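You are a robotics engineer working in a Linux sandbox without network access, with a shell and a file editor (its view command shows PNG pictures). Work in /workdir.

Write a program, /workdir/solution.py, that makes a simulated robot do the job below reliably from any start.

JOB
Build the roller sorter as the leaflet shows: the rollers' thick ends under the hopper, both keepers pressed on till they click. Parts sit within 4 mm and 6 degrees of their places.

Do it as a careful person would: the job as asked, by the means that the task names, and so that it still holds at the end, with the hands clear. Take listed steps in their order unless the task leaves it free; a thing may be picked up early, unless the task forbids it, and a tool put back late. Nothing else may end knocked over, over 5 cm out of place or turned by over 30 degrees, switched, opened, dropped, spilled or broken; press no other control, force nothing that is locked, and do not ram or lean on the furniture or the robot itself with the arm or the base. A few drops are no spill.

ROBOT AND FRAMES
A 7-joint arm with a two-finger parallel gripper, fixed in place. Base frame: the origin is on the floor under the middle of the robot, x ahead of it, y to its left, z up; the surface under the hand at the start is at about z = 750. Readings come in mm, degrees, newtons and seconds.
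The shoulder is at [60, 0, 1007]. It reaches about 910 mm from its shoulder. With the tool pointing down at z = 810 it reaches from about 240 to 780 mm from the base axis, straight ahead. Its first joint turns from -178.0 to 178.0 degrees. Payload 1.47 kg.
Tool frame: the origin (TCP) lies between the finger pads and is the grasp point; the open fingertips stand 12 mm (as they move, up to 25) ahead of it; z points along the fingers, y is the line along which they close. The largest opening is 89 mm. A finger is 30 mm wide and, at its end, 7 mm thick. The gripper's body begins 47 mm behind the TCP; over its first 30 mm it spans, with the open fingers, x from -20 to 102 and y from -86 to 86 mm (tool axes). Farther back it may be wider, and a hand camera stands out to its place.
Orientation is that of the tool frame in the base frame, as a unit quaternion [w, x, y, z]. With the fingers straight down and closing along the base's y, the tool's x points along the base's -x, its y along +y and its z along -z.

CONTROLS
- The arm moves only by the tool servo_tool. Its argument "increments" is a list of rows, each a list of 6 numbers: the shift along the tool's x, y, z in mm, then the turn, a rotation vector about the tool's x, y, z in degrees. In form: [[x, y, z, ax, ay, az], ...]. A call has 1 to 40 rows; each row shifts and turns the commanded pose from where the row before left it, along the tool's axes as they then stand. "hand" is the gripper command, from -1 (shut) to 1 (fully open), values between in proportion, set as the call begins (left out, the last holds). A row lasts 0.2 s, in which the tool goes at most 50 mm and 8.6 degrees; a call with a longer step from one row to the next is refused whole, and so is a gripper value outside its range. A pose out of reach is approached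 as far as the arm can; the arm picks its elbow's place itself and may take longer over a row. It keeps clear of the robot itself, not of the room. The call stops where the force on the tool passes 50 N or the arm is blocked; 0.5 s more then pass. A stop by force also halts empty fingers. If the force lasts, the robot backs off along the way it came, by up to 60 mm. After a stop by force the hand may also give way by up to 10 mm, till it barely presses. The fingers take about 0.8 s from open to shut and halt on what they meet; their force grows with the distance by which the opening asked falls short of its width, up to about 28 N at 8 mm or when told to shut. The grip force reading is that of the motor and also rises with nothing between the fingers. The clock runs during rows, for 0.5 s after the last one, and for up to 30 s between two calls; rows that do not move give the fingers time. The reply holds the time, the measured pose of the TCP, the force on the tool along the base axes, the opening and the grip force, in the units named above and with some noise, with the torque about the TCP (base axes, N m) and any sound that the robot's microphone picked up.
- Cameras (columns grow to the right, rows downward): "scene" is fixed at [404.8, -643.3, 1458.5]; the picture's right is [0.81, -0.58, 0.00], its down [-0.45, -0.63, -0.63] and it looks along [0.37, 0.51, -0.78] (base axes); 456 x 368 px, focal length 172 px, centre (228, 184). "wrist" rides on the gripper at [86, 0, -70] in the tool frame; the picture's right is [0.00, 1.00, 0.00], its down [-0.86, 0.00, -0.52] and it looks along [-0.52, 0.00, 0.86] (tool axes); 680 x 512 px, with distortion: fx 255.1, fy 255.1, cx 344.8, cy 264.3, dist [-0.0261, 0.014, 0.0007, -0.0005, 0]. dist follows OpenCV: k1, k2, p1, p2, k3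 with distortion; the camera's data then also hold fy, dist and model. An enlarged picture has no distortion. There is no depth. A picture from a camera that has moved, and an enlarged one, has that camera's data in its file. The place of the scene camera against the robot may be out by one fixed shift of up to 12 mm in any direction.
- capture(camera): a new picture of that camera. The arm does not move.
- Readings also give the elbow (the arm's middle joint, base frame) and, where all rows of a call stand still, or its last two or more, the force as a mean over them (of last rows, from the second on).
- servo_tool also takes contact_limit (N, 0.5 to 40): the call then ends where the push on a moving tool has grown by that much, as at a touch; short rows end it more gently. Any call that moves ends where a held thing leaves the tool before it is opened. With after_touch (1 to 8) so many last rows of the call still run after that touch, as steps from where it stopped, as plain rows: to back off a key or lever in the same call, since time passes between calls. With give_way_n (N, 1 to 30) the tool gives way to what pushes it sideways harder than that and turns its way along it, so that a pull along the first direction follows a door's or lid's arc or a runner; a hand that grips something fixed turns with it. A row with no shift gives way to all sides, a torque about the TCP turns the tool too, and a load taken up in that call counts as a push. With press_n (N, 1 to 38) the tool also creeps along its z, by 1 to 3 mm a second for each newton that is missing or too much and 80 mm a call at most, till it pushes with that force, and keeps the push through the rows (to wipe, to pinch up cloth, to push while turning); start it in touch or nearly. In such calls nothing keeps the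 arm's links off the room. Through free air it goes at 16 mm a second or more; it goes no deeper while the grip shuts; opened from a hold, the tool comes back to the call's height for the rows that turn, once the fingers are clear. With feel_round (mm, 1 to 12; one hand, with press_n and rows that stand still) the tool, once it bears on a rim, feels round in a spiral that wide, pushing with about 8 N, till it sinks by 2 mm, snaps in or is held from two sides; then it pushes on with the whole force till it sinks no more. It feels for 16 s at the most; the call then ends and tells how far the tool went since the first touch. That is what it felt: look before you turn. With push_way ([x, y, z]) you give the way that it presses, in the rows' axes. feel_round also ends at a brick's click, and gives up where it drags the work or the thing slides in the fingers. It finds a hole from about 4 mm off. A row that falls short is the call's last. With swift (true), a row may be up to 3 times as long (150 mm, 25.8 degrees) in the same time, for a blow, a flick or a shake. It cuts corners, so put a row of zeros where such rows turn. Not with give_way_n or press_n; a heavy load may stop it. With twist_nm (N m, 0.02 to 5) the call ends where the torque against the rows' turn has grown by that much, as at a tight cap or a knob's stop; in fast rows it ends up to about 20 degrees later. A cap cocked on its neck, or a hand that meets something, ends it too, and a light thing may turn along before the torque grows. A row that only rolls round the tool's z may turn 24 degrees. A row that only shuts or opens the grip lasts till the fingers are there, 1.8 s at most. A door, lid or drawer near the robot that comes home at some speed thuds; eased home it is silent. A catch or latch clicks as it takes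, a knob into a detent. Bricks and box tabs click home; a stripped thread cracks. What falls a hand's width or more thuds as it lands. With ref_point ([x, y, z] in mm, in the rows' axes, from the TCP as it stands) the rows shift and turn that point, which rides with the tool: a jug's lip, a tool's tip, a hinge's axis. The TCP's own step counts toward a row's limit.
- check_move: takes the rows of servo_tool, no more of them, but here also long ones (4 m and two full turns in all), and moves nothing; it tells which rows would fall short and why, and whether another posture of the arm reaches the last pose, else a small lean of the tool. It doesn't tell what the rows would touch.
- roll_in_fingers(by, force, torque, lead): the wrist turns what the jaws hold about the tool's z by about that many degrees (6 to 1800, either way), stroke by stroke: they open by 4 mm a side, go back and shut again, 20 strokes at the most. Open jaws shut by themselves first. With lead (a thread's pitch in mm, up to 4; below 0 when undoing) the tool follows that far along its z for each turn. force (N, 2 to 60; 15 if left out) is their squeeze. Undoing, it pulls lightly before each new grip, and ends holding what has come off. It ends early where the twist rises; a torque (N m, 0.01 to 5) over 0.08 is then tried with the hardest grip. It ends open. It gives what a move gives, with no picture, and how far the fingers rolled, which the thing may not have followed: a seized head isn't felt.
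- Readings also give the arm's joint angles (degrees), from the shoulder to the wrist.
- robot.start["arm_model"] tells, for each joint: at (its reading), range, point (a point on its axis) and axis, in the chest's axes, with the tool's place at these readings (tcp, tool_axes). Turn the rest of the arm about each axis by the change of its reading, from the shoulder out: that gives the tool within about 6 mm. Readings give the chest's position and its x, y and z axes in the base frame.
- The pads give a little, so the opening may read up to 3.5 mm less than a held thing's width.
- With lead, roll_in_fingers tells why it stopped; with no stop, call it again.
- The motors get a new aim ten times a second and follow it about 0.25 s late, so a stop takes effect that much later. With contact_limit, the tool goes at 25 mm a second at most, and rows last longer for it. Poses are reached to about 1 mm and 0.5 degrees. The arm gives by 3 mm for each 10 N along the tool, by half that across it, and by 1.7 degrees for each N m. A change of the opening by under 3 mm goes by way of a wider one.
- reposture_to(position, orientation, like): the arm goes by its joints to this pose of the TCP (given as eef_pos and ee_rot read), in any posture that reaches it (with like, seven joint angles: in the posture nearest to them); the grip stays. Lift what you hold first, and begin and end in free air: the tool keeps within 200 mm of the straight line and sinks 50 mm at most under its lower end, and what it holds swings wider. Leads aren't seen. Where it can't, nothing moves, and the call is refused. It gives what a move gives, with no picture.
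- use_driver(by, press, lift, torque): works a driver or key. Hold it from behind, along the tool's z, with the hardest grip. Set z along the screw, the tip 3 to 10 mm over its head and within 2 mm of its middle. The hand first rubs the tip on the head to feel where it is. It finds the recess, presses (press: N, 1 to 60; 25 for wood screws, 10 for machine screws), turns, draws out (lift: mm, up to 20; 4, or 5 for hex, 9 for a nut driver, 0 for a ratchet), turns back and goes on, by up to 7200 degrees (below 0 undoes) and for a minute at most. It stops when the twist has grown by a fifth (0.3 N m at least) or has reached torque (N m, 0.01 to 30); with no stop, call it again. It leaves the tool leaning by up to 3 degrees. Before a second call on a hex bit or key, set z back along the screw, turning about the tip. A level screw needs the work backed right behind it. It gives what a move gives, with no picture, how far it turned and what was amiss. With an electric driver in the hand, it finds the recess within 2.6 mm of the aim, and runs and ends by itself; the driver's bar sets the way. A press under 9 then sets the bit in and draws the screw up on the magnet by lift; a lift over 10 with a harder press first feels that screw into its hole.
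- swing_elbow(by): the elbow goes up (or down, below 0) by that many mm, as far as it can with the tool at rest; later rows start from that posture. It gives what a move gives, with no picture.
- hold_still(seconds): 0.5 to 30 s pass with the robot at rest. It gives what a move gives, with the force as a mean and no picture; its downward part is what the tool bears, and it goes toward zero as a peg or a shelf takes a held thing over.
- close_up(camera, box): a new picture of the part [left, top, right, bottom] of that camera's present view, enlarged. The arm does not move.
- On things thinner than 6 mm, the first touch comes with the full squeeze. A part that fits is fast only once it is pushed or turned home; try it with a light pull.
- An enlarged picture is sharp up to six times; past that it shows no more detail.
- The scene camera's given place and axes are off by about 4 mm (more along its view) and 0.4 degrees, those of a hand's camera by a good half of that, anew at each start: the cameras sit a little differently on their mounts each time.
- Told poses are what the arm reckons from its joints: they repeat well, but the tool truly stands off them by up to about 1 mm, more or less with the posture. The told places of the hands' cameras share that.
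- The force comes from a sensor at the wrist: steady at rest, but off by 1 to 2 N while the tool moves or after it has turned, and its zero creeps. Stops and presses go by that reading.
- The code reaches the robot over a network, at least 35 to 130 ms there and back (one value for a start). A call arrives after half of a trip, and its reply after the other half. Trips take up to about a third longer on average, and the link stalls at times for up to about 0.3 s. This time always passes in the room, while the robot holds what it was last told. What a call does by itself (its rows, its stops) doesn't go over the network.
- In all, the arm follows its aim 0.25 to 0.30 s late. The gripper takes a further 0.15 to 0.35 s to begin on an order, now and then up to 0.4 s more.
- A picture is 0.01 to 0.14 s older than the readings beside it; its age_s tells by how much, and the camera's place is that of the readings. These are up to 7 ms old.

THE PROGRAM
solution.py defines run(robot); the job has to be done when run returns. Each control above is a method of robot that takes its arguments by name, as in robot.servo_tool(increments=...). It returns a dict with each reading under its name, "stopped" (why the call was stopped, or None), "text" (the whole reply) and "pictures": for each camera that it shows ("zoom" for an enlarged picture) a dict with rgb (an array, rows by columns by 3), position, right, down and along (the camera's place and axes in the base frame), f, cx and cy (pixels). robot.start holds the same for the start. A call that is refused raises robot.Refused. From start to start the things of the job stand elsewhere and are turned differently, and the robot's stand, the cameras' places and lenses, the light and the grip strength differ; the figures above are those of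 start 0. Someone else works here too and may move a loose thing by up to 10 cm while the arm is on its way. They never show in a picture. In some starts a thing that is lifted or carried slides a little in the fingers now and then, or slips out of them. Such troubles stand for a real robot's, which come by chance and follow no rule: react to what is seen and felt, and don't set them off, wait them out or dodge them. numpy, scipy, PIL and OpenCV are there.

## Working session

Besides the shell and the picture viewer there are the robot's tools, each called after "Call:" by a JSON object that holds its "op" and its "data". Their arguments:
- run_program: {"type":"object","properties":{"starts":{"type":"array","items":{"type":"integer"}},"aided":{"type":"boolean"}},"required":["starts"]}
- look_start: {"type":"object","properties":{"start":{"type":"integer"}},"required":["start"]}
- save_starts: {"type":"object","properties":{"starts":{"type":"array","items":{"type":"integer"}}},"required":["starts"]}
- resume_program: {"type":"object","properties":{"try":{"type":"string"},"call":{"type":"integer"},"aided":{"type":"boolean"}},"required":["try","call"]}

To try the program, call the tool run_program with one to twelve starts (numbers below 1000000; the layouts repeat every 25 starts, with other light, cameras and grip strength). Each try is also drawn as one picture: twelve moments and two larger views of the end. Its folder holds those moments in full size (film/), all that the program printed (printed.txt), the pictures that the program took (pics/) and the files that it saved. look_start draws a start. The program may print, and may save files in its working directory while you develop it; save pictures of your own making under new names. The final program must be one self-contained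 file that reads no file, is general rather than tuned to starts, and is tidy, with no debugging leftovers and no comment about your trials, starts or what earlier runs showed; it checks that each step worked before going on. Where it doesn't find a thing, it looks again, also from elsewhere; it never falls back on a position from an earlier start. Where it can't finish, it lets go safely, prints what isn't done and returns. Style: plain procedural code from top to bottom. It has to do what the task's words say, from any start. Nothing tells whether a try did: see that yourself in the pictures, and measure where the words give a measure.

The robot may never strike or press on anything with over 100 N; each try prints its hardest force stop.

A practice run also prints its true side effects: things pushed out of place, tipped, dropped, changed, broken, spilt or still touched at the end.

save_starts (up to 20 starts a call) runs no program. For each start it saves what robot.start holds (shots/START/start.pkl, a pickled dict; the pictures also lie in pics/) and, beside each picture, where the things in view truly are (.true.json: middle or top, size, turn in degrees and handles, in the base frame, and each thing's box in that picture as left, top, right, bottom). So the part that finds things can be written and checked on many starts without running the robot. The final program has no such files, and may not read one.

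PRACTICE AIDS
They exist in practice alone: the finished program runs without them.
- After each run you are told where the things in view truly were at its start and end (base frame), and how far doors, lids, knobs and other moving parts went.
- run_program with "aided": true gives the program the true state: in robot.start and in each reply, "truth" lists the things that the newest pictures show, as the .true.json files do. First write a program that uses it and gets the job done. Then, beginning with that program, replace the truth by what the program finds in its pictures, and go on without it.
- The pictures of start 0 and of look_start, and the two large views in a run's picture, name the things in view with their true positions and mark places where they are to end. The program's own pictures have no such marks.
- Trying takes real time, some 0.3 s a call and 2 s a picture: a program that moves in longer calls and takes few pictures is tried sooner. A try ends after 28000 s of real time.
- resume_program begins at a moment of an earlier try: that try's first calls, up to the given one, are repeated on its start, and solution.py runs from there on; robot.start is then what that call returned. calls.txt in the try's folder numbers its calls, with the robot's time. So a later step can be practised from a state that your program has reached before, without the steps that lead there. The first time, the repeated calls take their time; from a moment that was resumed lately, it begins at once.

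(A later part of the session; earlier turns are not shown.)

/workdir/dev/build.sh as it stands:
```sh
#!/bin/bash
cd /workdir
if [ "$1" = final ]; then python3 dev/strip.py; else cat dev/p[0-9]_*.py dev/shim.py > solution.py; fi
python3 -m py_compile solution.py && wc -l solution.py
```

```bash
cd /workdir; cat dev/p3_see.py dev/p4_find.py
```

```text
# ---------------------------------------------------------------- pictures

def view_of(picture):
    """A picture without distortion, with its camera's pose and the hand that stands in it."""
    rgb = np.ascontiguousarray(picture["rgb"], np.uint8)
    focal, centre = np.array([picture["f"], picture.get("fy", picture["f"])]), np.array([picture["cx"], picture["cy"]])
    if picture.get("dist") is not None:
        lens = np.array([[focal[0], 0, centre[0]], [0, focal[1], centre[1]], [0, 0, 1]])
        rgb = cv2.undistort(rgb, lens, np.array(picture["dist"], float))
    told = pose_from_axes(picture["position"], [picture["right"], picture["down"], picture["along"]])
    image = cv2.GaussianBlur(rgb.astype(np.float32), (0, 0), 0.8)
    return {"image": image, "focal": focal, "centre": centre, "told": told, "camera": told @ STATE["mount"],
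            "size": np.array(rgb.shape[1::-1]), "grain": float(np.median(slopes(image)[0])),
            "hand": {"shape": hand_body(STATE["gap"], False), "pose": STATE["tool"]}}


def take():
    """A picture of the wrist camera."""
    STATE["wide"] = view_of(STATE["robot"].capture(camera="wrist")["pictures"]["wrist"])
    return STATE["wide"]


def take_close(points):
    """An enlarged picture that shows these points."""
    wide = dict(STATE["wide"], camera=STATE["tool"] @ inverse(STATE["wide"]["hand"]["pose"]) @ STATE["wide"]["camera"])
    pixels = np.clip(project(wide, points), 0, wide["size"])
    low, high = pixels.min(axis=0), pixels.max(axis=0)
    half = wide["size"] / 2 * np.clip(((high - low + 10) / wide["size"]).max(), 1 / 6, 0.95)
    middle = np.clip((low + high) / 2, half, wide["size"] - half)
    box = [int(round(value)) for value in np.r_[middle - half, middle + half]]
    return view_of(STATE["robot"].close_up(camera="wrist", box=box)["pictures"]["zoom"])


def slopes(image):
    """How steeply the colour changes at each pixel, and in which direction."""
    dx, dy = (cv2.Sobel(image, cv2.CV_32F, *order, scale=1 / 8) for order in [(1, 0), (0, 1)])
    xx, yy, xy = (dx * dx).sum(axis=2), (dy * dy).sum(axis=2), (dx * dy).sum(axis=2)
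    return np.sqrt(xx + yy), np.arctan2(2 * xy, xx - yy) / 2


def project(view, points):
    local = (np.asarray(points) - view["camera"][:3, 3]) @ view["camera"][:3, :3]
    return local[..., :2] / np.maximum(local[..., 2:], 1.0) * view["focal"] + view["centre"]


def rays_of(view, pixels):
    flat = (np.asarray(pixels, float) - view["centre"]) / view["focal"]
    return np.concatenate([flat, np.ones_like(flat[..., :1])], axis=-1) @ view["camera"][:3, :3].T


def at_height(view, pixels, height):
    """Where the pixels' rays come down to this height."""
    eye, rays = view["camera"][:3, 3], rays_of(view, pixels)
    return eye + rays * (height - eye[2]) / np.minimum(rays[..., 2:], -0.01)


def in_picture(view, pixels, border=3):
    return ((pixels >= border) & (pixels <= view["size"] - 1 - border)).all(axis=-1)


def sample(layer, pixels):
    """The layer's values at the nearest pixels."""
    return layer[np.clip(np.rint(pixels[..., 1]).astype(int), 0, layer.shape[0] - 1),
                 np.clip(np.rint(pixels[..., 0]).astype(int), 0, layer.shape[1] - 1)]


def hidden(points, eye, things, margin=-0.1):
    """Which of the points the things, grown by the margin, hide from the eye."""
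    out = np.zeros(len(points), bool)
    for thing in things:
        shape, back = thing["shape"], inverse(thing["pose"])
        local = carry(back, points)
        rays = carry(back, eye) - local
        nearest = np.clip(((shape["middle"] - local) * rays).sum(axis=1) / (rays ** 2).sum(axis=1), 0, 1)
        passing = np.linalg.norm(local + nearest[:, None] * rays - shape["middle"], axis=1)
        near = np.flatnonzero(passing < shape["radius"] + max(margin, 0))
        for planes in shape["planes"] if len(near) else []:
            rate = planes[:, :3] @ rays[near].T + 1e-9
            crossing = (margin - planes[:, :3] @ local[near].T - planes[:, 3:]) / rate
            out[near] |= np.where(rate < 0, crossing, 0).max(axis=0, initial=0) < np.where(rate > 0, crossing, 1).min(axis=0)
    return out


def covered(view, things, margin):
    """A mask of the pixels in which these things, grown by the margin, stand."""
    mask = np.zeros(view["size"][::-1], np.uint8)
    for thing in things:
        for corners in thing["shape"]["solids"]:
            points = carry(thing["pose"], corners)
            ahead = (points - view["camera"][:3, 3]) @ view["camera"][:3, 2]
            if ahead.min() > 10:
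                outline = cv2.convexHull(np.rint(project(view, points)).astype(np.int32))
                cv2.fillConvexPoly(mask, outline, 1)
                cv2.polylines(mask, [outline], True, 1, 1 + int(2 * margin * view["focal"][0] / ahead.mean()))
    return mask > 0


def in_front(view, things, depth, margin):
    """A mask of the pixels in which these things, grown by the margin, stand nearer than this depth."""
    columns, rows = view["size"] // 6
    pixels = (np.indices((rows, columns)).reshape(2, -1).T[:, ::-1] + 0.5) * view["size"] / [columns, rows] - 0.5
    eye = view["camera"][:3, 3]
    mask = hidden(eye + depth * rays_of(view, pixels), eye, things, margin).reshape(rows, columns)
    return cv2.resize(mask.astype(np.float32), tuple(view["size"])) > 0.3


def hand_mask(view):
    if "hand mask" not in view:
        view["hand mask"] = in_front(view, [view["hand"]], 300, 1.5)
    return view["hand mask"]


def colour_mask(view, kind):
    """The pixels that have this kind's colour. Greens and teal are told apart by the bench's own hue."""
    if "hsv" not in view:
        view["hsv"] = cv2.split(cv2.cvtColor(cv2.GaussianBlur(view["image"], (0, 0), 0.7) / 255, cv2.COLOR_RGB2HSV))
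    if kind not in view:
        hue, saturation, value = view["hsv"]
        hue_from, hue_to, saturation_from, saturation_to, darkest = COLOURS[kind]
        hue = hue - STATE["bench hue"] * (kind in ("bench", "green cup", "bed"))
        view[kind] = (((hue - hue_from) % 360 <= hue_to - hue_from) & (saturation >= saturation_from)
                      & (saturation <= saturation_to) & (value >= darkest))
    return view[kind]


def learn_bench_hue(view):
    hue, saturation, _ = cv2.cvtColor(view["image"] / 255, cv2.COLOR_RGB2HSV).transpose(2, 0, 1)
    STATE["bench hue"] = float(np.median(hue[(saturation > 0.35) & (abs(hue - 160) < 35)]))


COLOURS = {     # hue from and to, saturation from and to, least brightness
    "bench": (-25, 22, 0.2, 1, 0.06), "bed": (13, 48, 0.35, 1, 0.2), "green cup": (-60, -13, 0.4, 1, 0.12),
    "red cup": (-20, 15, 0.5, 1, 0.12), "yellow cup": (30, 62, 0.5, 1, 0.25), "keeper": (14, 48, 0.4, 1, 0.55),
    "bearing": (15, 62, 0.4, 1, 0.14), "rest": (18, 55, 0.25, 0.8, 0.25), "hopper": (200, 245, 0.45, 1, 0.12),
    "frame": (0, 360, 0, 0.3, 0.36), "roller": (0, 360, 0, 0.3, 0.33)}


# ---------------------------------------------------------------- fitting shapes to pictures

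def new_thing(kind, frame):
    return {"kind": kind, "shape": SHAPES[kind], "pose": frame}


def middle_of(thing):
    return carry(thing["pose"], thing["shape"]["middle"])


def corners_of(thing):
    return carry(thing["pose"], thing["shape"]["corners"])


def around(thing, margin):
    """Points that enclose the thing with about this margin."""
    return middle_of(thing) + (corners_of(thing) - middle_of(thing)) * (1 + margin / thing["shape"]["radius"])


def others(*things):
    return [other for other in THINGS if not any(other is thing for thing in things)]


def shown_edges(thing, eye, blockers):
    """The thing's edge points that show toward the eye, with their directions and weights (less where they crowd)."""
    shape, frame = thing["shape"], thing["pose"]
    to_eye = carry(inverse(frame), eye) - shape["edges"]
    one, two = ((faces * to_eye).sum(axis=1) > 0 for faces in (shape["one"], shape["two"]))
    shown = np.flatnonzero(np.where(shape["rounded"], one != two, one | two))
    lifted = carry(frame, shape["edges"][shown] + 2.0 * Z * shape["on_loop"][shown, None])
    shown = shown[~hidden(lifted, eye, [thing] + blockers)]
    rays, share = to_eye[shown], shape["share"][shown]
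    rays = rays / np.linalg.norm(rays, axis=1)[:, None] * norm(to_eye.mean(axis=0))
    pairs = cKDTree(rays).query_pairs(0.5 * shape["pitch"], output_type="ndarray")
    crowd = share + np.bincount(pairs.ravel(), share[pairs[:, ::-1].ravel()], len(share))
    return carry(frame, shape["edges"][shown]), shape["along"][shown] @ frame[:3, :3].T, share / np.maximum(crowd, 1)


def seen_edges(view, group, blockers):
    """The edge points of a group of things that the picture should show."""
    eye = view["camera"][:3, 3]
    edges = [shown_edges(thing, eye, blockers + [one for one in group if one is not thing]) for thing in group]
    points, along, share = (np.concatenate(column) for column in zip(*edges))
    seen = in_picture(view, project(view, points)) & ~hidden(points, eye, [view["hand"]], 1.8)
    return points[seen], along[seen], share[seen]


def upper_faces(thing, eye):
    """Points on the faces that show the thing's own colour to the eye; metal mirrors the bench in its sides."""
    points, normals = carry(thing["pose"], thing["shape"]["skin"]), thing["shape"]["normals"] @ thing["pose"][:3, :3].T
    least = -0.3 if thing["kind"].split()[-1] in ("cup", "keeper", "hopper") else 0.6
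    return points[(normals[:, 2] > least) & (((eye - points) * normals).sum(axis=1) > 0)]


def edge_offsets(view, points, along, window):
    """For each edge point: its normal in the picture, the way to the best edge along it, and how sure that is."""
    pixels = project(view, points)
    tangents = project(view, points + 0.1 * along) - pixels
    tangents /= np.linalg.norm(tangents, axis=1)[:, None] + 1e-12
    normals = tangents[:, ::-1] * [-1, 1]
    steps = np.arange(-np.ceil(window) - 1.5, np.ceil(window) + 1.6, 0.5)
    profile = 0
    for aside in (-2, 0, 2):
        spots = (pixels[:, None] + steps[:, None] * normals[:, None] + aside * tangents[:, None]).astype(np.float32)
        profile = profile + cv2.remap(view["image"], spots, None, cv2.INTER_LINEAR, borderMode=cv2.BORDER_REPLICATE)
    slope, steps = np.linalg.norm(profile[:, 2:] - profile[:, :-2], axis=2) / 3, steps[2:-2]
    before, here, after = slope[:, :-2], slope[:, 1:-1], slope[:, 2:]
    merit = ((here > before) & (here >= after)) * np.sqrt(here) * np.exp(-(steps / window) ** 2)
    best = np.arange(len(points)), merit.argmax(axis=1)
    bend = np.minimum(before[best] - 2 * here[best] + after[best], -1e-6)
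    offsets = steps[best[1]] + np.clip(0.25 * (before[best] - after[best]) / bend, -0.5, 0.5)
    return normals, offsets, (merit[best] > 0) * np.clip(here[best] / (1.5 * view["grain"] + 0.5) - 0.7, 0, 1)


def fit(view, group, blockers, slack, start=3.0, axes=None):
    """Moves a rigid group of things till its edges lie on the picture's; gives the share of them that does.

    slack: how far it may be off in the six freedoms of axes (upright ones through its middle if left out).
    start: how far, in mm, an edge is first sought.
    """
    axes = pose(middle_of(group[0])) if axes is None else axes
    eye, turn = view["camera"][:3, 3], view["camera"][:3, :3]
    scale = view["focal"][0] / max((middle_of(group[0]) - eye) @ turn[:, 2], 60.0)
    last = np.clip(0.3 * scale, 1.5, 2.5)
    total = np.zeros(6)
    for number, window in enumerate(np.geomspace(max(start * scale, last), last, 7)):
        if number % 3 == 0:
            points, along, share = seen_edges(view, group, blockers)
        if len(points) < 12:
            return 0.0
        normals, offsets, sure = edge_offsets(view, points, along, window)
        local = (points - eye) @ turn
        across = np.c_[normals, -(normals * local[:, :2]).sum(axis=1) / local[:, 2]] @ turn.T @ axes[:3, :3]
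        rows = np.c_[across, np.radians(np.cross(carry(inverse(axes), points), across))]
        pixel = local[:, 2] / view["focal"][0]
        weights = share * sure / (1 + (2.5 * offsets / window) ** 2) / (0.1 + 0.15 * window * pixel) ** 2
        weights *= 60 / max(share.sum(), 60)
        prior = 1 / np.asarray(slack, float) ** 2
        step = np.linalg.solve(rows.T * weights @ rows + np.diag(prior), rows.T @ (weights * offsets * pixel) - prior * total)
        total += step
        change = axes @ pose(step[:3], step[3:]) @ inverse(axes)
        points, along = carry(change, points), along @ change[:3, :3].T
        for thing in group:
            thing["pose"] = change @ thing["pose"]
    window = np.clip(0.8 * scale, 1.5, 4.0)
    _, offsets, sure = edge_offsets(view, points, along, window)
    return float(share @ (sure * np.clip(2 - 2 * abs(offsets) / window, 0, 1)) / share.sum())


def colour_cover(view, thing, blockers):
    """The share of the thing's upper faces that has its colour, and the share of them that is in sight."""
    eye = view["camera"][:3, 3]
    upper = upper_faces(thing, eye)
    upper = upper[~hidden(upper, eye, [thing])]
    pixels = project(view, upper)
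    pixels = pixels[in_picture(view, pixels) & ~hidden(upper, eye, blockers + [view["hand"]])]
    if len(pixels) < 8:
        return 0.0, 0.0
    return float(sample(grown(colour_mask(view, thing["kind"]), 1), pixels).mean()), len(pixels) / len(upper)


def grown(mask, by):
    return cv2.dilate(mask.astype(np.uint8), cv2.getStructuringElement(cv2.MORPH_ELLIPSE, (2 * by + 1,) * 2)) > 0


def cues(view, kind, near, reach, blockers):
    """For a rough search near a point: a small cut-out view, its edges by direction, colour and open pixels."""
    radius = SHAPES[kind]["radius"]
    around = project(view, near + (radius + reach) * grid((-1, 1), (-1, 1), (-1, 1)))
    low = np.clip(around.min(axis=0), 0, view["size"] - 40).astype(int)
    high = np.clip(around.max(axis=0), low + 40, view["size"]).astype(int)
    across = view["focal"][0] * radius / norm(near - view["camera"][:3, 3])
    size = np.rint((high - low) * np.clip(max(60, 0.8 * radius) / across, 0.2, 1)).astype(int)
    shrink = size / (high - low)
    small = {"camera": view["camera"], "size": size, "focal": view["focal"] * shrink,
             "centre": (view["centre"] - low + 0.5) * shrink - 0.5}
    depth = (near - view["camera"][:3, 3]) @ view["camera"][:3, 2]
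    alike = [thing for thing in blockers if thing["kind"] == kind and "seat" not in thing]
    taken = hand_mask(view) | in_front(view, blockers, depth - min(radius / 3, 15), 0) | covered(view, alike, 0)
    image, colour, taken = (
        cv2.resize(layer[low[1]:high[1], low[0]:high[0]].astype(np.float32), tuple(size), interpolation=cv2.INTER_AREA)
        for layer in (view["image"], colour_mask(view, kind), taken))
    steep, angle = slopes(image)
    strong = np.clip((steep - np.median(steep)) / (2 * np.median(steep) + 4), 0, 1)
    strong *= (steep / (cv2.dilate(steep, np.ones((3, 3))) + 1e-6)) ** 2
    edges = np.dstack([strong * np.exp(2.5 * (np.cos(2 * angle - k * np.pi / 4) - 1)) for k in range(8)])
    free = 1 - taken
    free[[0, -1]] = free[:, [0, -1]] = 0
    return small, edges, colour, free


def rough_scores(small, edges, colour, free, thing, changes, dice):
    """How well the thing agrees with the edges and the colour after each of many changes of pose."""
    eye = small["camera"][:3, 3]
    points, along, share = shown_edges(thing, eye, [])
    few = dice.permutation(len(points))[:140]
    spots = np.vstack([points[few], (points + along)[few], dice.permutation(upper_faces(thing, eye))[:60]])
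    to_camera = (inverse(small["camera"]) @ changes)[:, :3].transpose(1, 0, 2).reshape(-1, 4)
    x, y, z = (to_camera @ np.c_[spots, np.ones(len(spots))].T).astype(np.float32).reshape(3, len(changes), -1)
    columns, rows = (part / np.maximum(z, 1) * float(small["focal"][k]) + float(small["centre"][k] + 0.5)
                     for k, part in enumerate((x, y)))
    width, height = small["size"]
    cells = np.clip(rows, 0, height - 1).astype(int) * width + np.clip(columns, 0, width - 1).astype(int)
    counted, count = free.take(cells), len(few)
    across, down = (part[:, count:2 * count] - part[:, :count] for part in (columns, rows))
    direction = (np.arctan2(across, -down) * (8 / np.pi) + 8.5).astype(int) & 7
    on_edges = (counted[:, :count] * edges.take(8 * cells[:, :count] + direction)) @ share[few]
    on_edges /= 0.7 * counted[:, :count] @ share[few] + 0.3 * share[few].sum() + 1e-6
    on_colour = (counted * colour.take(cells))[:, 2 * count:].sum(axis=1) / (counted[:, 2 * count:].sum(axis=1) + 2)
    return (0.05 + on_edges) * (0.1 + on_colour)


def scatter(spread, count, dice):
    """Random changes of pose within the spread, after a first one that changes nothing."""
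    draws = np.vstack([np.zeros(6), dice.uniform(-1, 1, (count - 1, 6)) * spread])
    changes = np.tile(np.eye(4), (count, 1, 1))
    changes[:, :3, :3], changes[:, :3, 3] = Rotation.from_rotvec(np.radians(draws[:, 3:])).as_matrix(), draws[:, :3]
    return changes


def anneal(hints, kind, guesses, spread, axes, rounds):
    """Scatters poses ever more finely round each guess, dropping the worse guesses; gives the rest, best first."""
    small, edges, colour, free = hints
    shape, dice, spread = SHAPES[kind], np.random.default_rng(0), np.array(spread, float)
    scale = small["focal"][0] / norm(carry(guesses[0], shape["middle"]) - small["camera"][:3, 3])

    def applied(changes, guess):
        about = pose(carry(guess, shape["middle"])) if axes is None else axes
        return about @ changes @ inverse(about)

    if len(guesses) < 4:
        guesses = [change @ guess for guess in guesses for change in applied(scatter(spread, 12 // len(guesses), dice), guess)]
        spread = spread * 0.5
    for number in range(rounds):
        blur = np.clip(0.1 * scale * max(spread[:3].max(), np.radians(spread[3:].max()) * shape["radius"]), 0.8, 4)
        soft = cv2.GaussianBlur(cv2.dilate(edges, np.ones((2 * int(blur * 0.7) + 1,) * 2)), (0, 0), blur * 0.7)
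        changes, rated = scatter(spread, 250, dice), []
        for guess in guesses:
            tried = applied(changes, guess)
            scores = rough_scores(small, soft, colour, free, new_thing(kind, guess), tried, np.random.default_rng(number))
            rated.append((scores.max(), tried[scores.argmax()] @ guess))
        rated.sort(key=lambda entry: -entry[0])
        guesses, spread = [frame for _, frame in rated[:max(4, len(rated) * 2 // 3)]], spread * 0.55
    return guesses[:4]


def look_alikes(kind, frame):
    """Poses that show nearly the same edges: turned by quarters, and long things shifted lengthwise."""
    middle = carry(frame, SHAPES[kind]["middle"])
    shifts = span(100, 10) if kind == "roller" else [0]
    turns = {"roller": (0, 180), "bed": (0, 180), "hopper": (0, 90, 180, 270)}.get(kind, (0, 90))
    return [moved(frame, shift * frame[:3, 0], turn * Z, middle) for turn in turns for shift in shifts]


def match_of(view, thing, blockers, slack, start, axes=None):
    """Fits the thing, and rates from 0 to 1 how well its edges and its colour then agree with the picture."""
    support = fit(view, [thing], blockers, slack, start, axes)
    return support * min(1.0, colour_cover(view, thing, blockers)[0] / 0.75)


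def spill_of(view, thing):
    """The share of a narrow band round the thing that still has its colour."""
    band = covered(view, [thing], 4.0) & ~covered(view, [thing], 0.8) & ~hand_mask(view)
    return colour_mask(view, thing["kind"])[band].sum() / (band.sum() + 1)


def search(view, kind, guesses, spread, blockers, slack, axes=None):
    """Seeks a thing round each guessed pose; gives the best one and its match.

    spread: how far it may be off in the six freedoms of axes (upright ones through its middle if left out).
    """
    near = carry(guesses[0], SHAPES[kind]["middle"])
    hints = cues(view, kind, near, 1.5 * max(spread[:3]), blockers)
    pixel = norm(near - view["camera"][:3, 3]) / hints[0]["focal"][0]
    poses = anneal(hints, kind, guesses, spread, axes, 6)
    if axes is None:
        turn = np.degrees(5 * pixel / SHAPES[kind]["radius"])
        alikes = [alike for frame in poses[:2] for alike in look_alikes(kind, frame)]
        poses = poses[:2] + anneal(hints, kind, alikes, [5 * pixel, 5 * pixel, 0, 0, 0, turn], None, 4)
    things = [new_thing(kind, frame) for frame in poses + [guesses[0]]]
    matches = [match_of(view, thing, blockers, slack, 2 * pixel, axes) for thing in things]
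    best = int(np.argmax([match - spill_of(view, thing) for thing, match in zip(things, matches)]))
    return things[best], matches[best]


ON_BENCH = (10, 10, 0.3, 0.05, 0.05, 10)


# ---------------------------------------------------------------- finding things

def of_kind(kind):
    return [thing for thing in THINGS if thing["kind"] == kind]


def bed_pose():
    return of_kind("bed")[0]["pose"]


def forget(thing):
    THINGS[:] = others(thing)


def missing():
    return [kind for kind, count in COUNTS.items() if len(of_kind(kind)) < count]


def resting_poses(kind, fallen):
    """How a thing of this kind stands on the bench, and how it may lie there after a fall."""
    if kind == "roller":
        return [pose(Z * (STATE["bench"] + 24))] + ([pose(Z * (STATE["bench"] + 15.5), 1.8 * Y)] if fallen else [])
    poses = [pose()] + [pose(turn=turn) for turn in TOPPLED.get(kind.split()[-1], []) if fallen]
    return [raised(frame, STATE["bench"] - carry(frame, SHAPES[kind]["corners"])[:, 2].min()) for frame in poses]


def blobs(view, kind):
    """The middle pixels of unexplained patches on the bench that have this kind's colour, largest first."""
    known = covered(view, THINGS, 4.0) | hand_mask(view)
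    mask = cv2.morphologyEx((colour_mask(view, kind) & ~known).astype(np.uint8), cv2.MORPH_OPEN, np.ones((3, 3)))
    count, labels = cv2.connectedComponents(grown(mask, 3).astype(np.uint8))
    plain = colour_mask(view, "bench") | known
    radius, found = SHAPES[kind]["radius"], []
    for label in range(1, count):
        pixels = np.argwhere((labels == label) & (mask > 0))[:, ::-1]
        middle = pixels.mean(axis=0)
        place = at_height(view, middle, STATE["bench"] + 20)
        pixel = (place - view["camera"][:3, 3]) @ view["camera"][:3, 2] / view["focal"][0]
        area = len(pixels) * pixel ** 2
        round_it = project(view, place + grid(span(1.5 * radius + 20, 8), span(1.5 * radius + 20, 8), [0]))
        steep = view["camera"][2, 3] - place[2] > 0.9 * norm((place - view["camera"][:3, 3])[:2])
        on_bench = 200 < norm(place[:2]) < 1050 and sample(plain, round_it).mean() > 0.3
        if steep and on_bench and 0.1 < area / radius ** 2 < 5:
            found.append((area, middle))
    return [middle for _, middle in sorted(found, key=lambda entry: -entry[0])]


def search_at(view, kind, pixel, spread, rests):
    """Seeks a thing whose middle shows about at this pixel, in each resting pose and turned all round."""
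    results = []
    for frame in rests:
        middle = carry(frame, SHAPES[kind]["middle"])
        shift = (at_height(view, pixel, middle[2] + 0.5 * (middle[2] - STATE["bench"])) - middle) * [1, 1, 0]
        whole = kind in ("bed", "hopper", "roller") or abs(frame[2, 2]) < 0.9
        guesses = [moved(frame, shift, Z * turn, middle) for turn in range(0, 360 if whole else 180, 30)]
        results.append(search(view, kind, guesses, [spread, spread, 0, 0, 0, 20], THINGS, ROUGHLY_ON_BENCH))
    return results


def best_of(results):
    """The thing with the best match, upright ones being the likelier."""
    return max(results, key=lambda result: result[1] + 0.05 * (result[0]["pose"][2, 2] > 0.9))


def overlaps(thing, things):
    """Whether a good part of the thing would lie inside the others."""
    points = carry(thing["pose"], thing["shape"]["skin"] - 3 * thing["shape"]["normals"])
    return any((depth_in(other, points) < 0).mean() > 0.1 for other in things)


def depth_in(thing, points):
    """How far each point lies outside the thing, at the least."""
    local = carry(inverse(thing["pose"]), points)
    return np.min([depth_outside(planes, local) for planes in thing["shape"]["planes"]], axis=0)


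def discover(view, fallen):
    """Seeks the things that are still missing in this picture, and checks each one in an enlarged picture."""
    for kind in missing():
        radius, rests, tried = SHAPES[kind]["radius"], resting_poses(kind, fallen), []
        while kind in missing() and len(tried) < 8:
            fresh = [pixel for pixel in blobs(view, kind) if all(norm(pixel - old) > 3 for old in tried)]
            if not fresh:
                break
            tried.append(fresh[0])
            rough, match = best_of(search_at(view, kind, fresh[0], 0.6 * radius, rests))
            if match < 0.35 or colour_cover(view, rough, THINGS)[1] < 0.6:
                continue
            close = take_close(around(rough, 0.3 * radius))
            results = [search(close, kind, [rough["pose"]], [8, 8, 0, 0, 0, 10], THINGS, ROUGHLY_ON_BENCH)]
            if radius < 100:
                results += search_at(close, kind, project(close, middle_of(rough)), 8, rests)
            thing, match = best_of(results)
            note("found", kind, match, spill_of(close, thing), thing, close)
            if match - 0.7 * spill_of(close, thing) > SURE and not overlaps(thing, THINGS):
                THINGS.append(dict(thing, view=close))
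                STATE["clutter"] = STATE["clutter"][depth_in(thing, STATE["clutter"]) > 25]


def paper_mask(view):
    """The pixels of large white sheets, with what is printed on them."""
    _, saturation, value = view["hsv"]
    white = (saturation < 0.25) & (value > 0.5) & ~covered(view, THINGS, 5.0) & ~hand_mask(view)
    white = cv2.morphologyEx(white.astype(np.uint8), cv2.MORPH_OPEN, np.ones((5, 5)))
    sheets = np.zeros_like(white)
    for outline in cv2.findContours(grown(white, 2).astype(np.uint8), cv2.RETR_EXTERNAL, cv2.CHAIN_APPROX_SIMPLE)[0]:
        if cv2.contourArea(outline) > 0.003 * white.size:
            cv2.fillConvexPoly(sheets, cv2.convexHull(outline), 1)
    return sheets > 0


def carve(views, masks, height, lean):
    """Columns of points on the bench that fall in the masks from every view; and the feet that are seen bare."""
    levels = np.arange(6, height, 12)
    points = grid(np.arange(120, 1100, 10), span(750, 10), levels)
    points += np.outer(points[:, 2], lean * X) + STATE["bench"] * Z
    filled, empty = np.zeros(len(points), bool), np.zeros(len(points), bool)
    for view, mask in zip(views, masks):
        pixels = project(view, points)
        seen = in_picture(view, pixels, 8) & ~sample(covered(view, THINGS, 6.0) | grown(hand_mask(view), 4), pixels)
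        filled |= seen & sample(mask, pixels)
        empty |= seen & ~sample(mask, pixels)
    standing = np.cumprod((filled & ~empty).reshape(-1, len(levels)), axis=1).ravel() > 0
    return points[standing], points[::len(levels)][empty[::len(levels)]]


def map_clutter(views):
    """Maps what else stands about: strange things up to a hand's height, and tall leaflets that lean away."""
    strange = [cv2.medianBlur(colour_mask(view, "bench").astype(np.uint8), 5) == 0 for view in views]
    low, STATE["bare"] = carve(views, strange, 60, 0.0)
    STATE["clutter"] = np.vstack([low, carve(views, [paper_mask(view) for view in views], 280, 0.33)[0]])


def calibrate(sightings):
    """Finds how the camera really sits on the hand, from the bed as it showed in several views, if they agree."""
    bed = of_kind("bed")[0]
    corners = bed["shape"]["corners"]

    def misfit(values):
        mount, placed = pose(values[:3], values[3:6]), moved(bed["pose"], values[6:9], values[9:])
        gaps = [carry(told @ mount @ seen, corners) - carry(placed, corners) for told, seen in sightings]
        return np.r_[np.ravel(gaps) / 2.5, values[:3] / 3, values[3:6] / 0.3,
                     (placed[2, 3] - BENCH_HEIGHT) / 2.0, placed[2, :2] / 0.002]

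    values = least_squares(misfit, np.zeros(12), loss="soft_l1").x
    note("mount", values[:6], np.abs(misfit(values)[:-9]).mean() * 2.5)
    if abs(misfit(values)[:-9]).mean() > 1.2:
        return False
    STATE["mount"], bed["pose"] = pose(values[:3], values[3:6]), moved(bed["pose"], values[6:9], values[9:])
    STATE["bench"] = bed["pose"][2, 3]
    return True


COUNTS = {"bed": 1, "roller": 2, "rest": 1, "red cup": 1, "green cup": 1, "yellow cup": 1, "hopper": 1,
          "keeper": 2, "frame": 2, "bearing": 4}
TOPPLED = {"cup": [90 * X, 90 * Y, 180 * X], "frame": [90 * X, 90 * Y], "bearing": [90 * X, 90 * Y, 180 * X],
           "keeper": [90 * Y], "hopper": [66.5 * Y, -66.5 * Y, 66.5 * X, 180 * X]}
BENCH_HEIGHT = 750.0
SURE = 0.55                                     # a match above this is the thing itself
ROUGHLY_ON_BENCH = (10, 10, 1.0, 0.2, 0.2, 10)
```

```bash
cd /workdir; cat dev/p5_plan.py dev/shim.py dev/resume.py
```

```text
# ---------------------------------------------------------------- planning

PINCHES = {     # closing axis, width, the point between the pads, and a cost that ranks them
    "cup": [(X, 54, (0, 0, 30), 0), (Y, 52, (0, 0, 30), 0)],
    "frame": [(X, 20, (0, 0, 60), 0), (X, 20, (0, 0, 40), 1.5), (Y, 84, (0, 0, 66), 2), (Y, 84, (0, 0, 44), 2.5)],
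    "bearing": [(X, 32, (0, 0, 11), 0), (Y, 28, (0, 0, 11), 0.5)],
    "roller": [(Y, 29, (-16, 0, 2), 0)],
    "keeper": [(Y, 84, (0, 0, 10), 0.3), (X, 20, (0, 0, 10), 0), (Z, 12, (0, 0, 6), 0)],
    "hopper": [(X, 26, (0, 56, 16), 0), (X, 54, (0, 0, 36), 1.5), (Y, 54, (0, 0, 40), 2)]}


def grips_of(kind):
    """Ways to hold a part: the tool's pose in the part's frame, the width held and a cost."""
    if kind not in GRIPS:
        GRIPS[kind], skin = [], SHAPES[kind]["skin"]
        for axis, width, point, cost in PINCHES[kind.split()[-1]]:
            face = skin[abs((skin - point) @ axis - width / 2) < 0.5]
            ahead, tip, found = -Z if axis[2] == 0 else X, fingertip(width), []
            for side, angle, aside, back in grid((1, -1), range(0, 360, 15), (0, 8, -8), (0, 2, 5, 9, 13)):
                straight = pose_from_axes(point, [np.cross(side * axis, ahead), side * axis, ahead])
                tool = straight @ pose(turn=angle * Y) @ pose([aside, 0, 8 - tip - back])
                x, _, z = carry(inverse(tool), face).T
                touched = ((abs(x) < 15) & (z < tip - 1.5) & (z > tip - 32)).sum()
                found.append((tool, touched, cost + 0.05 * abs(aside) + 0.05 * back))
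            most = max(touched for _, touched, _ in found)
            GRIPS[kind] += [{"tool": tool, "width": width, "cost": cost + 1 - touched / most}
                            for tool, touched, cost in found if touched > 0.2 * most]
    return GRIPS[kind]


def skins(things):
    return np.vstack([np.zeros((0, 3))] + [carry(thing["pose"], thing["shape"]["skin"]) for thing in things])


def clearance(body, frame, points, enough):
    """How far the body keeps from the points, up to what is enough."""
    local, least = frame[:3, :3].T @ points.T - (frame[:3, 3] @ frame[:3, :3])[:, None], enough
    local = in_box(local, body["boxes"][:, 0].min(axis=0) - least, body["boxes"][:, 1].max(axis=0) + least)
    for (low, high), planes in zip(body["boxes"], body["planes"]) if local.size else []:
        least = depth_outside(planes, in_box(local, low - least, high + least).T).min(initial=least)
    return least


def in_box(columns, low, high):
    x, y, z = columns
    return columns[:, (z < high[2]) & (z > low[2]) & (x < high[0]) & (x > low[0]) & (y < high[1]) & (y > low[1])]


def within(points, place, reach):
    return points[np.linalg.norm(points[:, :2] - place[:2], axis=1) < reach]


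def lean_of(tool):
    return np.degrees(np.arccos(np.clip(-tool[2, 2], -1, 1)))


def seat_depth(thing):
    return SEAT_DEPTHS[thing["kind"].split()[-1]]


def opening(width, to_pick):
    """The opening with which the fingers come to a part of this width, or leave it."""
    return min(FULL_GAP, width + (12 if to_pick else 5))


def station(kind, frame, things, to_pick, hover):
    """A pose at which a part is picked up or set down, with what stands round it."""
    place = frame[:3, 3]
    return {"pose": frame, "to pick": to_pick, "hover": hover, "rated": {}, "postures": {},
            "own": carry(frame, SHAPES[kind]["skin"]), "things": within(skins(things), place, 260),
            "clutter": within(STATE["clutter"], place, 260)}


def rate(stop, grip):
    """What it costs to use this grip at a station: the hand must fit there and the arm must reach."""
    if id(grip) not in stop["rated"]:
        stop["rated"][id(grip)] = np.inf
        tool = stop["pose"] @ grip["tool"]
        shut, spread = hand_body(grip["width"]), hand_body(opening(grip["width"], stop["to pick"]))
        if carry(tool, shut["corners"])[:, 2].min() < STATE["bench"] + 1.5 or not in_reach(raised(tool, stop["hover"])):
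            return np.inf
        room = 8.0
        for height in (0, 30):
            if room < 0.3 or clearance(spread, raised(tool, height), stop["own"], 1.0) < 1.0:
                return np.inf
            room = clearance(spread, raised(tool, height), stop["things"], room)
        room = clearance(shut, tool, stop["things"], room)
        key = tuple(np.rint(np.r_[tool[:3, 3] / 25, 10 * tool[:3, 1], 10 * tool[:3, 2]]))
        if room >= 0.3 and key not in stop["postures"]:
            stop["postures"][key] = postures([raised(tool, stop["hover"]), tool])
        if room < 0.3 or stop["postures"][key] is None:
            return np.inf
        joints = stop["postures"][key][0]
        crowded = 15 - clearance(spread, tool, stop["clutter"], 15)
        stop["rated"][id(grip)] = 3 * (1 - room / 8) ** 2 + 0.25 * crowded + abs(joints[2]) / 40 + abs(joints[6]) / 400
    return stop["rated"][id(grip)]


def best_transfer(kind, source, targets, banned=()):
    """The cheapest grip that serves at the source and at one of the targets: (cost, grip, target), or None."""
    options = []
    for target in targets:
        for grip in grips_of(kind):
            axes = [stop["pose"][2, :3] @ grip["tool"][:3, :3] for stop in (source, target)]
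            if all(abs(up[1]) < 0.35 and up[2] < -0.45 for up in axes) and id(grip) not in banned:
                leans = [np.degrees(np.arccos(min(1.0, -up[2]))) for up in axes]
                options.append((grip["cost"] + (leans[0] + 1.5 * leans[1]) / 30, grip, target))
    best = (np.inf, None, None)
    for cost, grip, target in sorted(options, key=lambda option: option[0]):
        if cost >= best[0]:
            break
        cost += rate(target, grip)
        if cost < best[0] and cost + rate(source, grip) < best[0]:
            best = (cost + rate(source, grip), grip, target)
    return best if best[1] else None


def free_spots(thing, near):
    """Places on the bare bench, in easy reach and near a point, with room for the thing and the fingers."""
    bare = STATE["bare"]
    taken = cKDTree(np.vstack([skins(others(thing)), STATE["clutter"]])[:, :2])
    room = np.minimum(taken.query(bare[:, :2])[0] - thing["shape"]["radius"], 70)
    reach = np.linalg.norm(bare[:, :2] - STATE["arm"]["points"][0, :2], axis=1)
    cost = np.linalg.norm((bare - near)[:, :2], axis=1) - 6 * room + 3 * np.maximum(abs(reach - 480) - 90, 0)
    cost[(room < 12) | (reach > 660) | (reach < 260)] = np.inf
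    spots = []
    while len(spots) < 3 and np.isfinite(cost.min()):
        spots.append(bare[cost.argmin()])
        cost[np.linalg.norm(bare - spots[-1], axis=1) < 90] = np.inf
    return spots


def stops_at(thing, spot, toppled):
    """Stations at which the part could rest on the bench at this spot, turned all round."""
    kind, stops = thing["kind"], []
    rests = resting_poses(kind, True)[-1:] if kind == "roller" else resting_poses(kind, toppled)
    rests += [rest @ pose(turn=180 * Z) for rest in rests if abs(rest[2, 2]) < 0.1]
    for rest, turn in itertools.product(rests, range(0, 360, 45)):
        middle = carry(rest, thing["shape"]["middle"])
        frame = moved(rest, (spot - middle) * [1, 1, 0], (bearing_of(spot) + turn) * Z, middle)
        stops.append(station(kind, frame, others(thing), True, 50))
    return stops


def seat_station(thing, seat):
    return station(thing["kind"], bed_pose() @ seat, others(thing), False, seat_depth(thing) + 25)


def plan(thing, seats, banned):
    """The next transfer on a part's way to one of the seats: (grip, pose, whether that is a seat), or None.

    Where no one grip serves both where it lies and at its seat, it is set down in between, up to three times.
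    """
    kind, goals = thing["kind"], [seat_station(thing, seat) for seat in seats]
    source = station(kind, thing["pose"], others(thing), True, PICK_HOVER)
    direct = best_transfer(kind, source, goals, banned)
    for spot in [] if direct and direct[0] < 7 else free_spots(thing, goals[0]["pose"][:3, 3]):
        stops = stops_at(thing, spot, thing["pose"][2, 2] < 0.8)
        ahead, paid = goals, {id(goal): 0.0 for goal in goals}
        for _ in range(3):
            steps = [(stop, best_transfer(kind, stop, ahead)) for stop in stops if id(stop) not in paid]
            paid.update({id(stop): step[0] + paid[id(step[2])] for stop, step in steps if step})
            ahead = sorted((stop for stop, step in steps if step), key=lambda stop: paid[id(stop)])[:8]
            firsts = [step for step in (best_transfer(kind, source, [stop], banned) for stop in ahead) if step]
            if firsts:
                cost, grip, stop = min(firsts, key=lambda step: step[0] + paid[id(step[2])])
                if direct and direct[0] < cost + paid[id(stop)] + 2:
                    return direct[1], direct[2]["pose"], True
                return grip, stop["pose"], False
    return (direct[1], direct[2]["pose"], True) if direct else None


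def way_is_clear(start, end, points):
    """Whether hand and load keep clear of the points while the joints go straight from start to end."""
    held = STATE["held"]
    for share in np.linspace(0, 1, int(abs(end - start).max() / 3) + 3):
        tool = arm_at(start + share * (end - start))[0]
        bodies = [(hand_body(STATE["gap"]), tool)] + ([(held["shape"], tool @ STATE["in hand"])] if held else [])
        for body, frame in bodies:
            low = carry(frame, body["corners"])[:, 2].min() < STATE["bench"] + 20
            if low or clearance(body, frame, within(points, frame[:3, 3], 330), 18) < 18:
                return False
    return True


def posture_like(tool, joints):
    """The posture for this pose that keeps the elbow as it is at these joint angles."""
    there, points, _ = arm_at(joints)
    return solve_arm(tool, joints, side_of(there) @ (points[3] - points[0])) if in_reach(tool) else None


def travel(goal, then=None):
    """Goes to a pose through free air: straight up, across by the joints, straight down. Tells whether it got there.

    then: a pose to be reached from there without a change of posture.
    """
    found = postures([goal] + ([] if then is None else [then]))
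    if found is None:
        return False
    points = np.vstack([skins(others(STATE["held"])), STATE["clutter"]])
    start, routes = STATE["aim"], []
    for height in STATE["bench"] + np.array([0, 110, 150, 190, 230, 280, 330]):
        ends = [raised(tool, max(0, height - tool[2, 3])) for tool in (start, goal)]
        joints = [posture_like(ends[0], STATE["joints"]), posture_like(ends[1], found[0])]
        if joints[0] is not None and joints[1] is not None:
            routes.append([(ends[0], joints[0]), (ends[1], joints[1])])
    middle = overlook(bearing_of((start + goal)[:3, 3] / 2), 430, 300, 0)
    routes += [[route[0], (middle, postures([middle])[0]), route[1]] for route in routes[::-1]]
    clear = (route for route in routes if all(way_is_clear(a[1], b[1], points) for a, b in zip(route, route[1:])))
    route = next(clear, routes[len(routes) // 2] if routes else None)
    if route is None:
        return False
    note("travel", len(route), route[0][0][2, 3], route[-1][0][2, 3], route[-1][1])
    if not is_at(route[0][0]):
        move(route[0][0])
    for tool, joints in route[1:]:
        if still_held():
            reposture(tool, joints)
    if still_held() and is_at(route[-1][0], 8) and not is_at(goal, 1.5):
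        move(goal)
    return is_at(goal, 8)


def overlook(bearing, reach, height, lean):
    """A tool pose at this bearing and reach from the shoulder and this height over the bench, leaning outward."""
    outward = pose(turn=bearing * Z) @ pose([reach, 0, STATE["bench"] + height], -lean * Y) @ pose(turn=180 * X)
    return moved(outward, STATE["arm"]["points"][0] * [1, 1, 0])


def still_held():
    """Whether the fingers are still stopped by what they took, if they took anything."""
    return STATE["held"] is None or STATE["gap"] > STATE["width"] - 6


GRIPS = {}
PICK_HOVER = 65.0
SEAT_DEPTHS = {"cup": 9.0, "frame": 9.0, "bearing": 20.0, "roller": 12.0, "keeper": 11.0, "hopper": 31.0}


# ======== development only
import pickle, time, traceback, json
np.set_printoptions(precision=2, suppress=True, linewidth=200)
NOTES, REPLIES, SHOTS = [], [], []
def note(tag, *args):
    words, things, view = [], [], None
    for a in args:
        if isinstance(a, dict) and 'image' in a: view = a
        elif isinstance(a, dict): things.append(a)
        elif isinstance(a, list) and a and isinstance(a[0], dict): things += a
        elif isinstance(a, (float, np.floating)): words.append(f'{a:.2f}')
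        else: words.append(str(a).replace('\n', ' '))
    if things: words.append(f"{things[0]['kind']}@{middle_of(things[0]).round(1)}y{np.degrees(np.arctan2(things[0]['pose'][1,0],things[0]['pose'][0,0])):.1f}")
    line = f"{len(REPLIES)} {tag} " + ' '.join(words)
    if view is not None:
        line += f' #{len(SHOTS)}'
        SHOTS.append({'tag': tag, 'call': view.get('call'), 'camera': view['camera'], 'tool': view['hand']['pose'], 'gap': view.get('gap'),
                      'things': [(t['kind'], t['pose'].copy()) for t in things], 'all': [(t['kind'], t['pose'].copy()) for t in THINGS if not any(t is u for u in things) and not any(t['kind']==u['kind'] and norm(middle_of(t)-middle_of(u))<15 for u in things)]})
    NOTES.append(line)
    if ECHO: print(line)
ECHO = False
_view_of = view_of
def view_of(picture):
    v = _view_of(picture); v['call'] = len(REPLIES); v['gap'] = STATE['gap']; return v
class Recorder:
    def __init__(s, robot): s.robot, s.start, s.Refused = robot, robot.start, robot.Refused
    def __getattr__(s, name):
        def call(**k):
            try: r = getattr(s.robot, name)(**k)
            except s.Refused as e:
                REPLIES.append((name, k, {'refused': str(e)})); note('REFUSED', name, str(e)[:200]); raise
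            REPLIES.append((name, k, {**r, 'pictures': {c: {**p, 'rgb': cv2.imencode('.jpg', np.ascontiguousarray(p['rgb']), [cv2.IMWRITE_JPEG_QUALITY, 96, cv2.IMWRITE_JPEG_SAMPLING_FACTOR, cv2.IMWRITE_JPEG_SAMPLING_FACTOR_444])[1]} for c, p in (r.get('pictures') or {}).items()}}))
            if r.get('stopped') and 'contact_limit' not in k: note('STOPPED', name, r['stopped'], r.get('contact_force'))
            return r
        return call
_run = run
def run(robot):
    t0 = time.process_time()
    try: (_resume if RESUME else _run)(Recorder(robot))
    except Exception: print(traceback.format_exc()[-1200:])
    open('notes.txt', 'w').write('\n'.join(NOTES) + '\n')
    pickle.dump({'start': robot.start, 'replies': REPLIES, 'shots': SHOTS, 'checkpoints': CHECKPOINTS, 'hue': STATE.get('bench hue')}, open('log.pkl', 'wb'))
    print('calls', len(REPLIES), 'cpu', round(time.process_time() - t0), '|'.join(' '.join(l.split('@')[0].split()[:4]) for l in NOTES if l.split()[1].isupper() and l.split()[1] != 'STEP')[:600])
CHECKPOINTS = {}
_build_in = build_in
def build_in(kind, place):
    note('STEP', kind, place)
    CHECKPOINTS[len(REPLIES)] = pickle.dumps({'things': [{k: v for k, v in t.items() if k in ('kind', 'pose', 'seat')} for t in THINGS], 'step': STEPS.index((kind, place)),
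        'state': {k: ({a: b for a, b in v.items() if a in ('focal', 'centre', 'told', 'camera', 'size')} | {'hand': {'pose': v['hand']['pose']}} if k == 'wide' else v) for k, v in STATE.items() if k != 'robot'}})
    return _build_in(kind, place)
RESUME = None
def _resume(robot):
    import base64, zlib
    c = pickle.loads(zlib.decompress(base64.b85decode(RESUME)))
    THINGS[:] = [dict(t, shape=SHAPES[t['kind']]) for t in c['things']]; STATE.update({'catches': 0} | c['state'], robot=robot)
    finish(STEPS[c['step']:])
import pickle,sys,base64,zlib,os
d='/workdir/runs/%s_start%s'%tuple(sys.argv[1].split('_')); C=pickle.load(open(d+'/log.pkl','rb'))['checkpoints']
os.system('/workdir/dev/build.sh')
print({k:pickle.loads(v)['step'] for k,v in C.items()})
k=[k for k,v in C.items() if pickle.loads(v)['step']==int(sys.argv[2])][0]
open('/workdir/solution.py','a').write('RESUME = %r\n'%base64.b85encode(zlib.compress(C[k]))); print('call',k,d)
```

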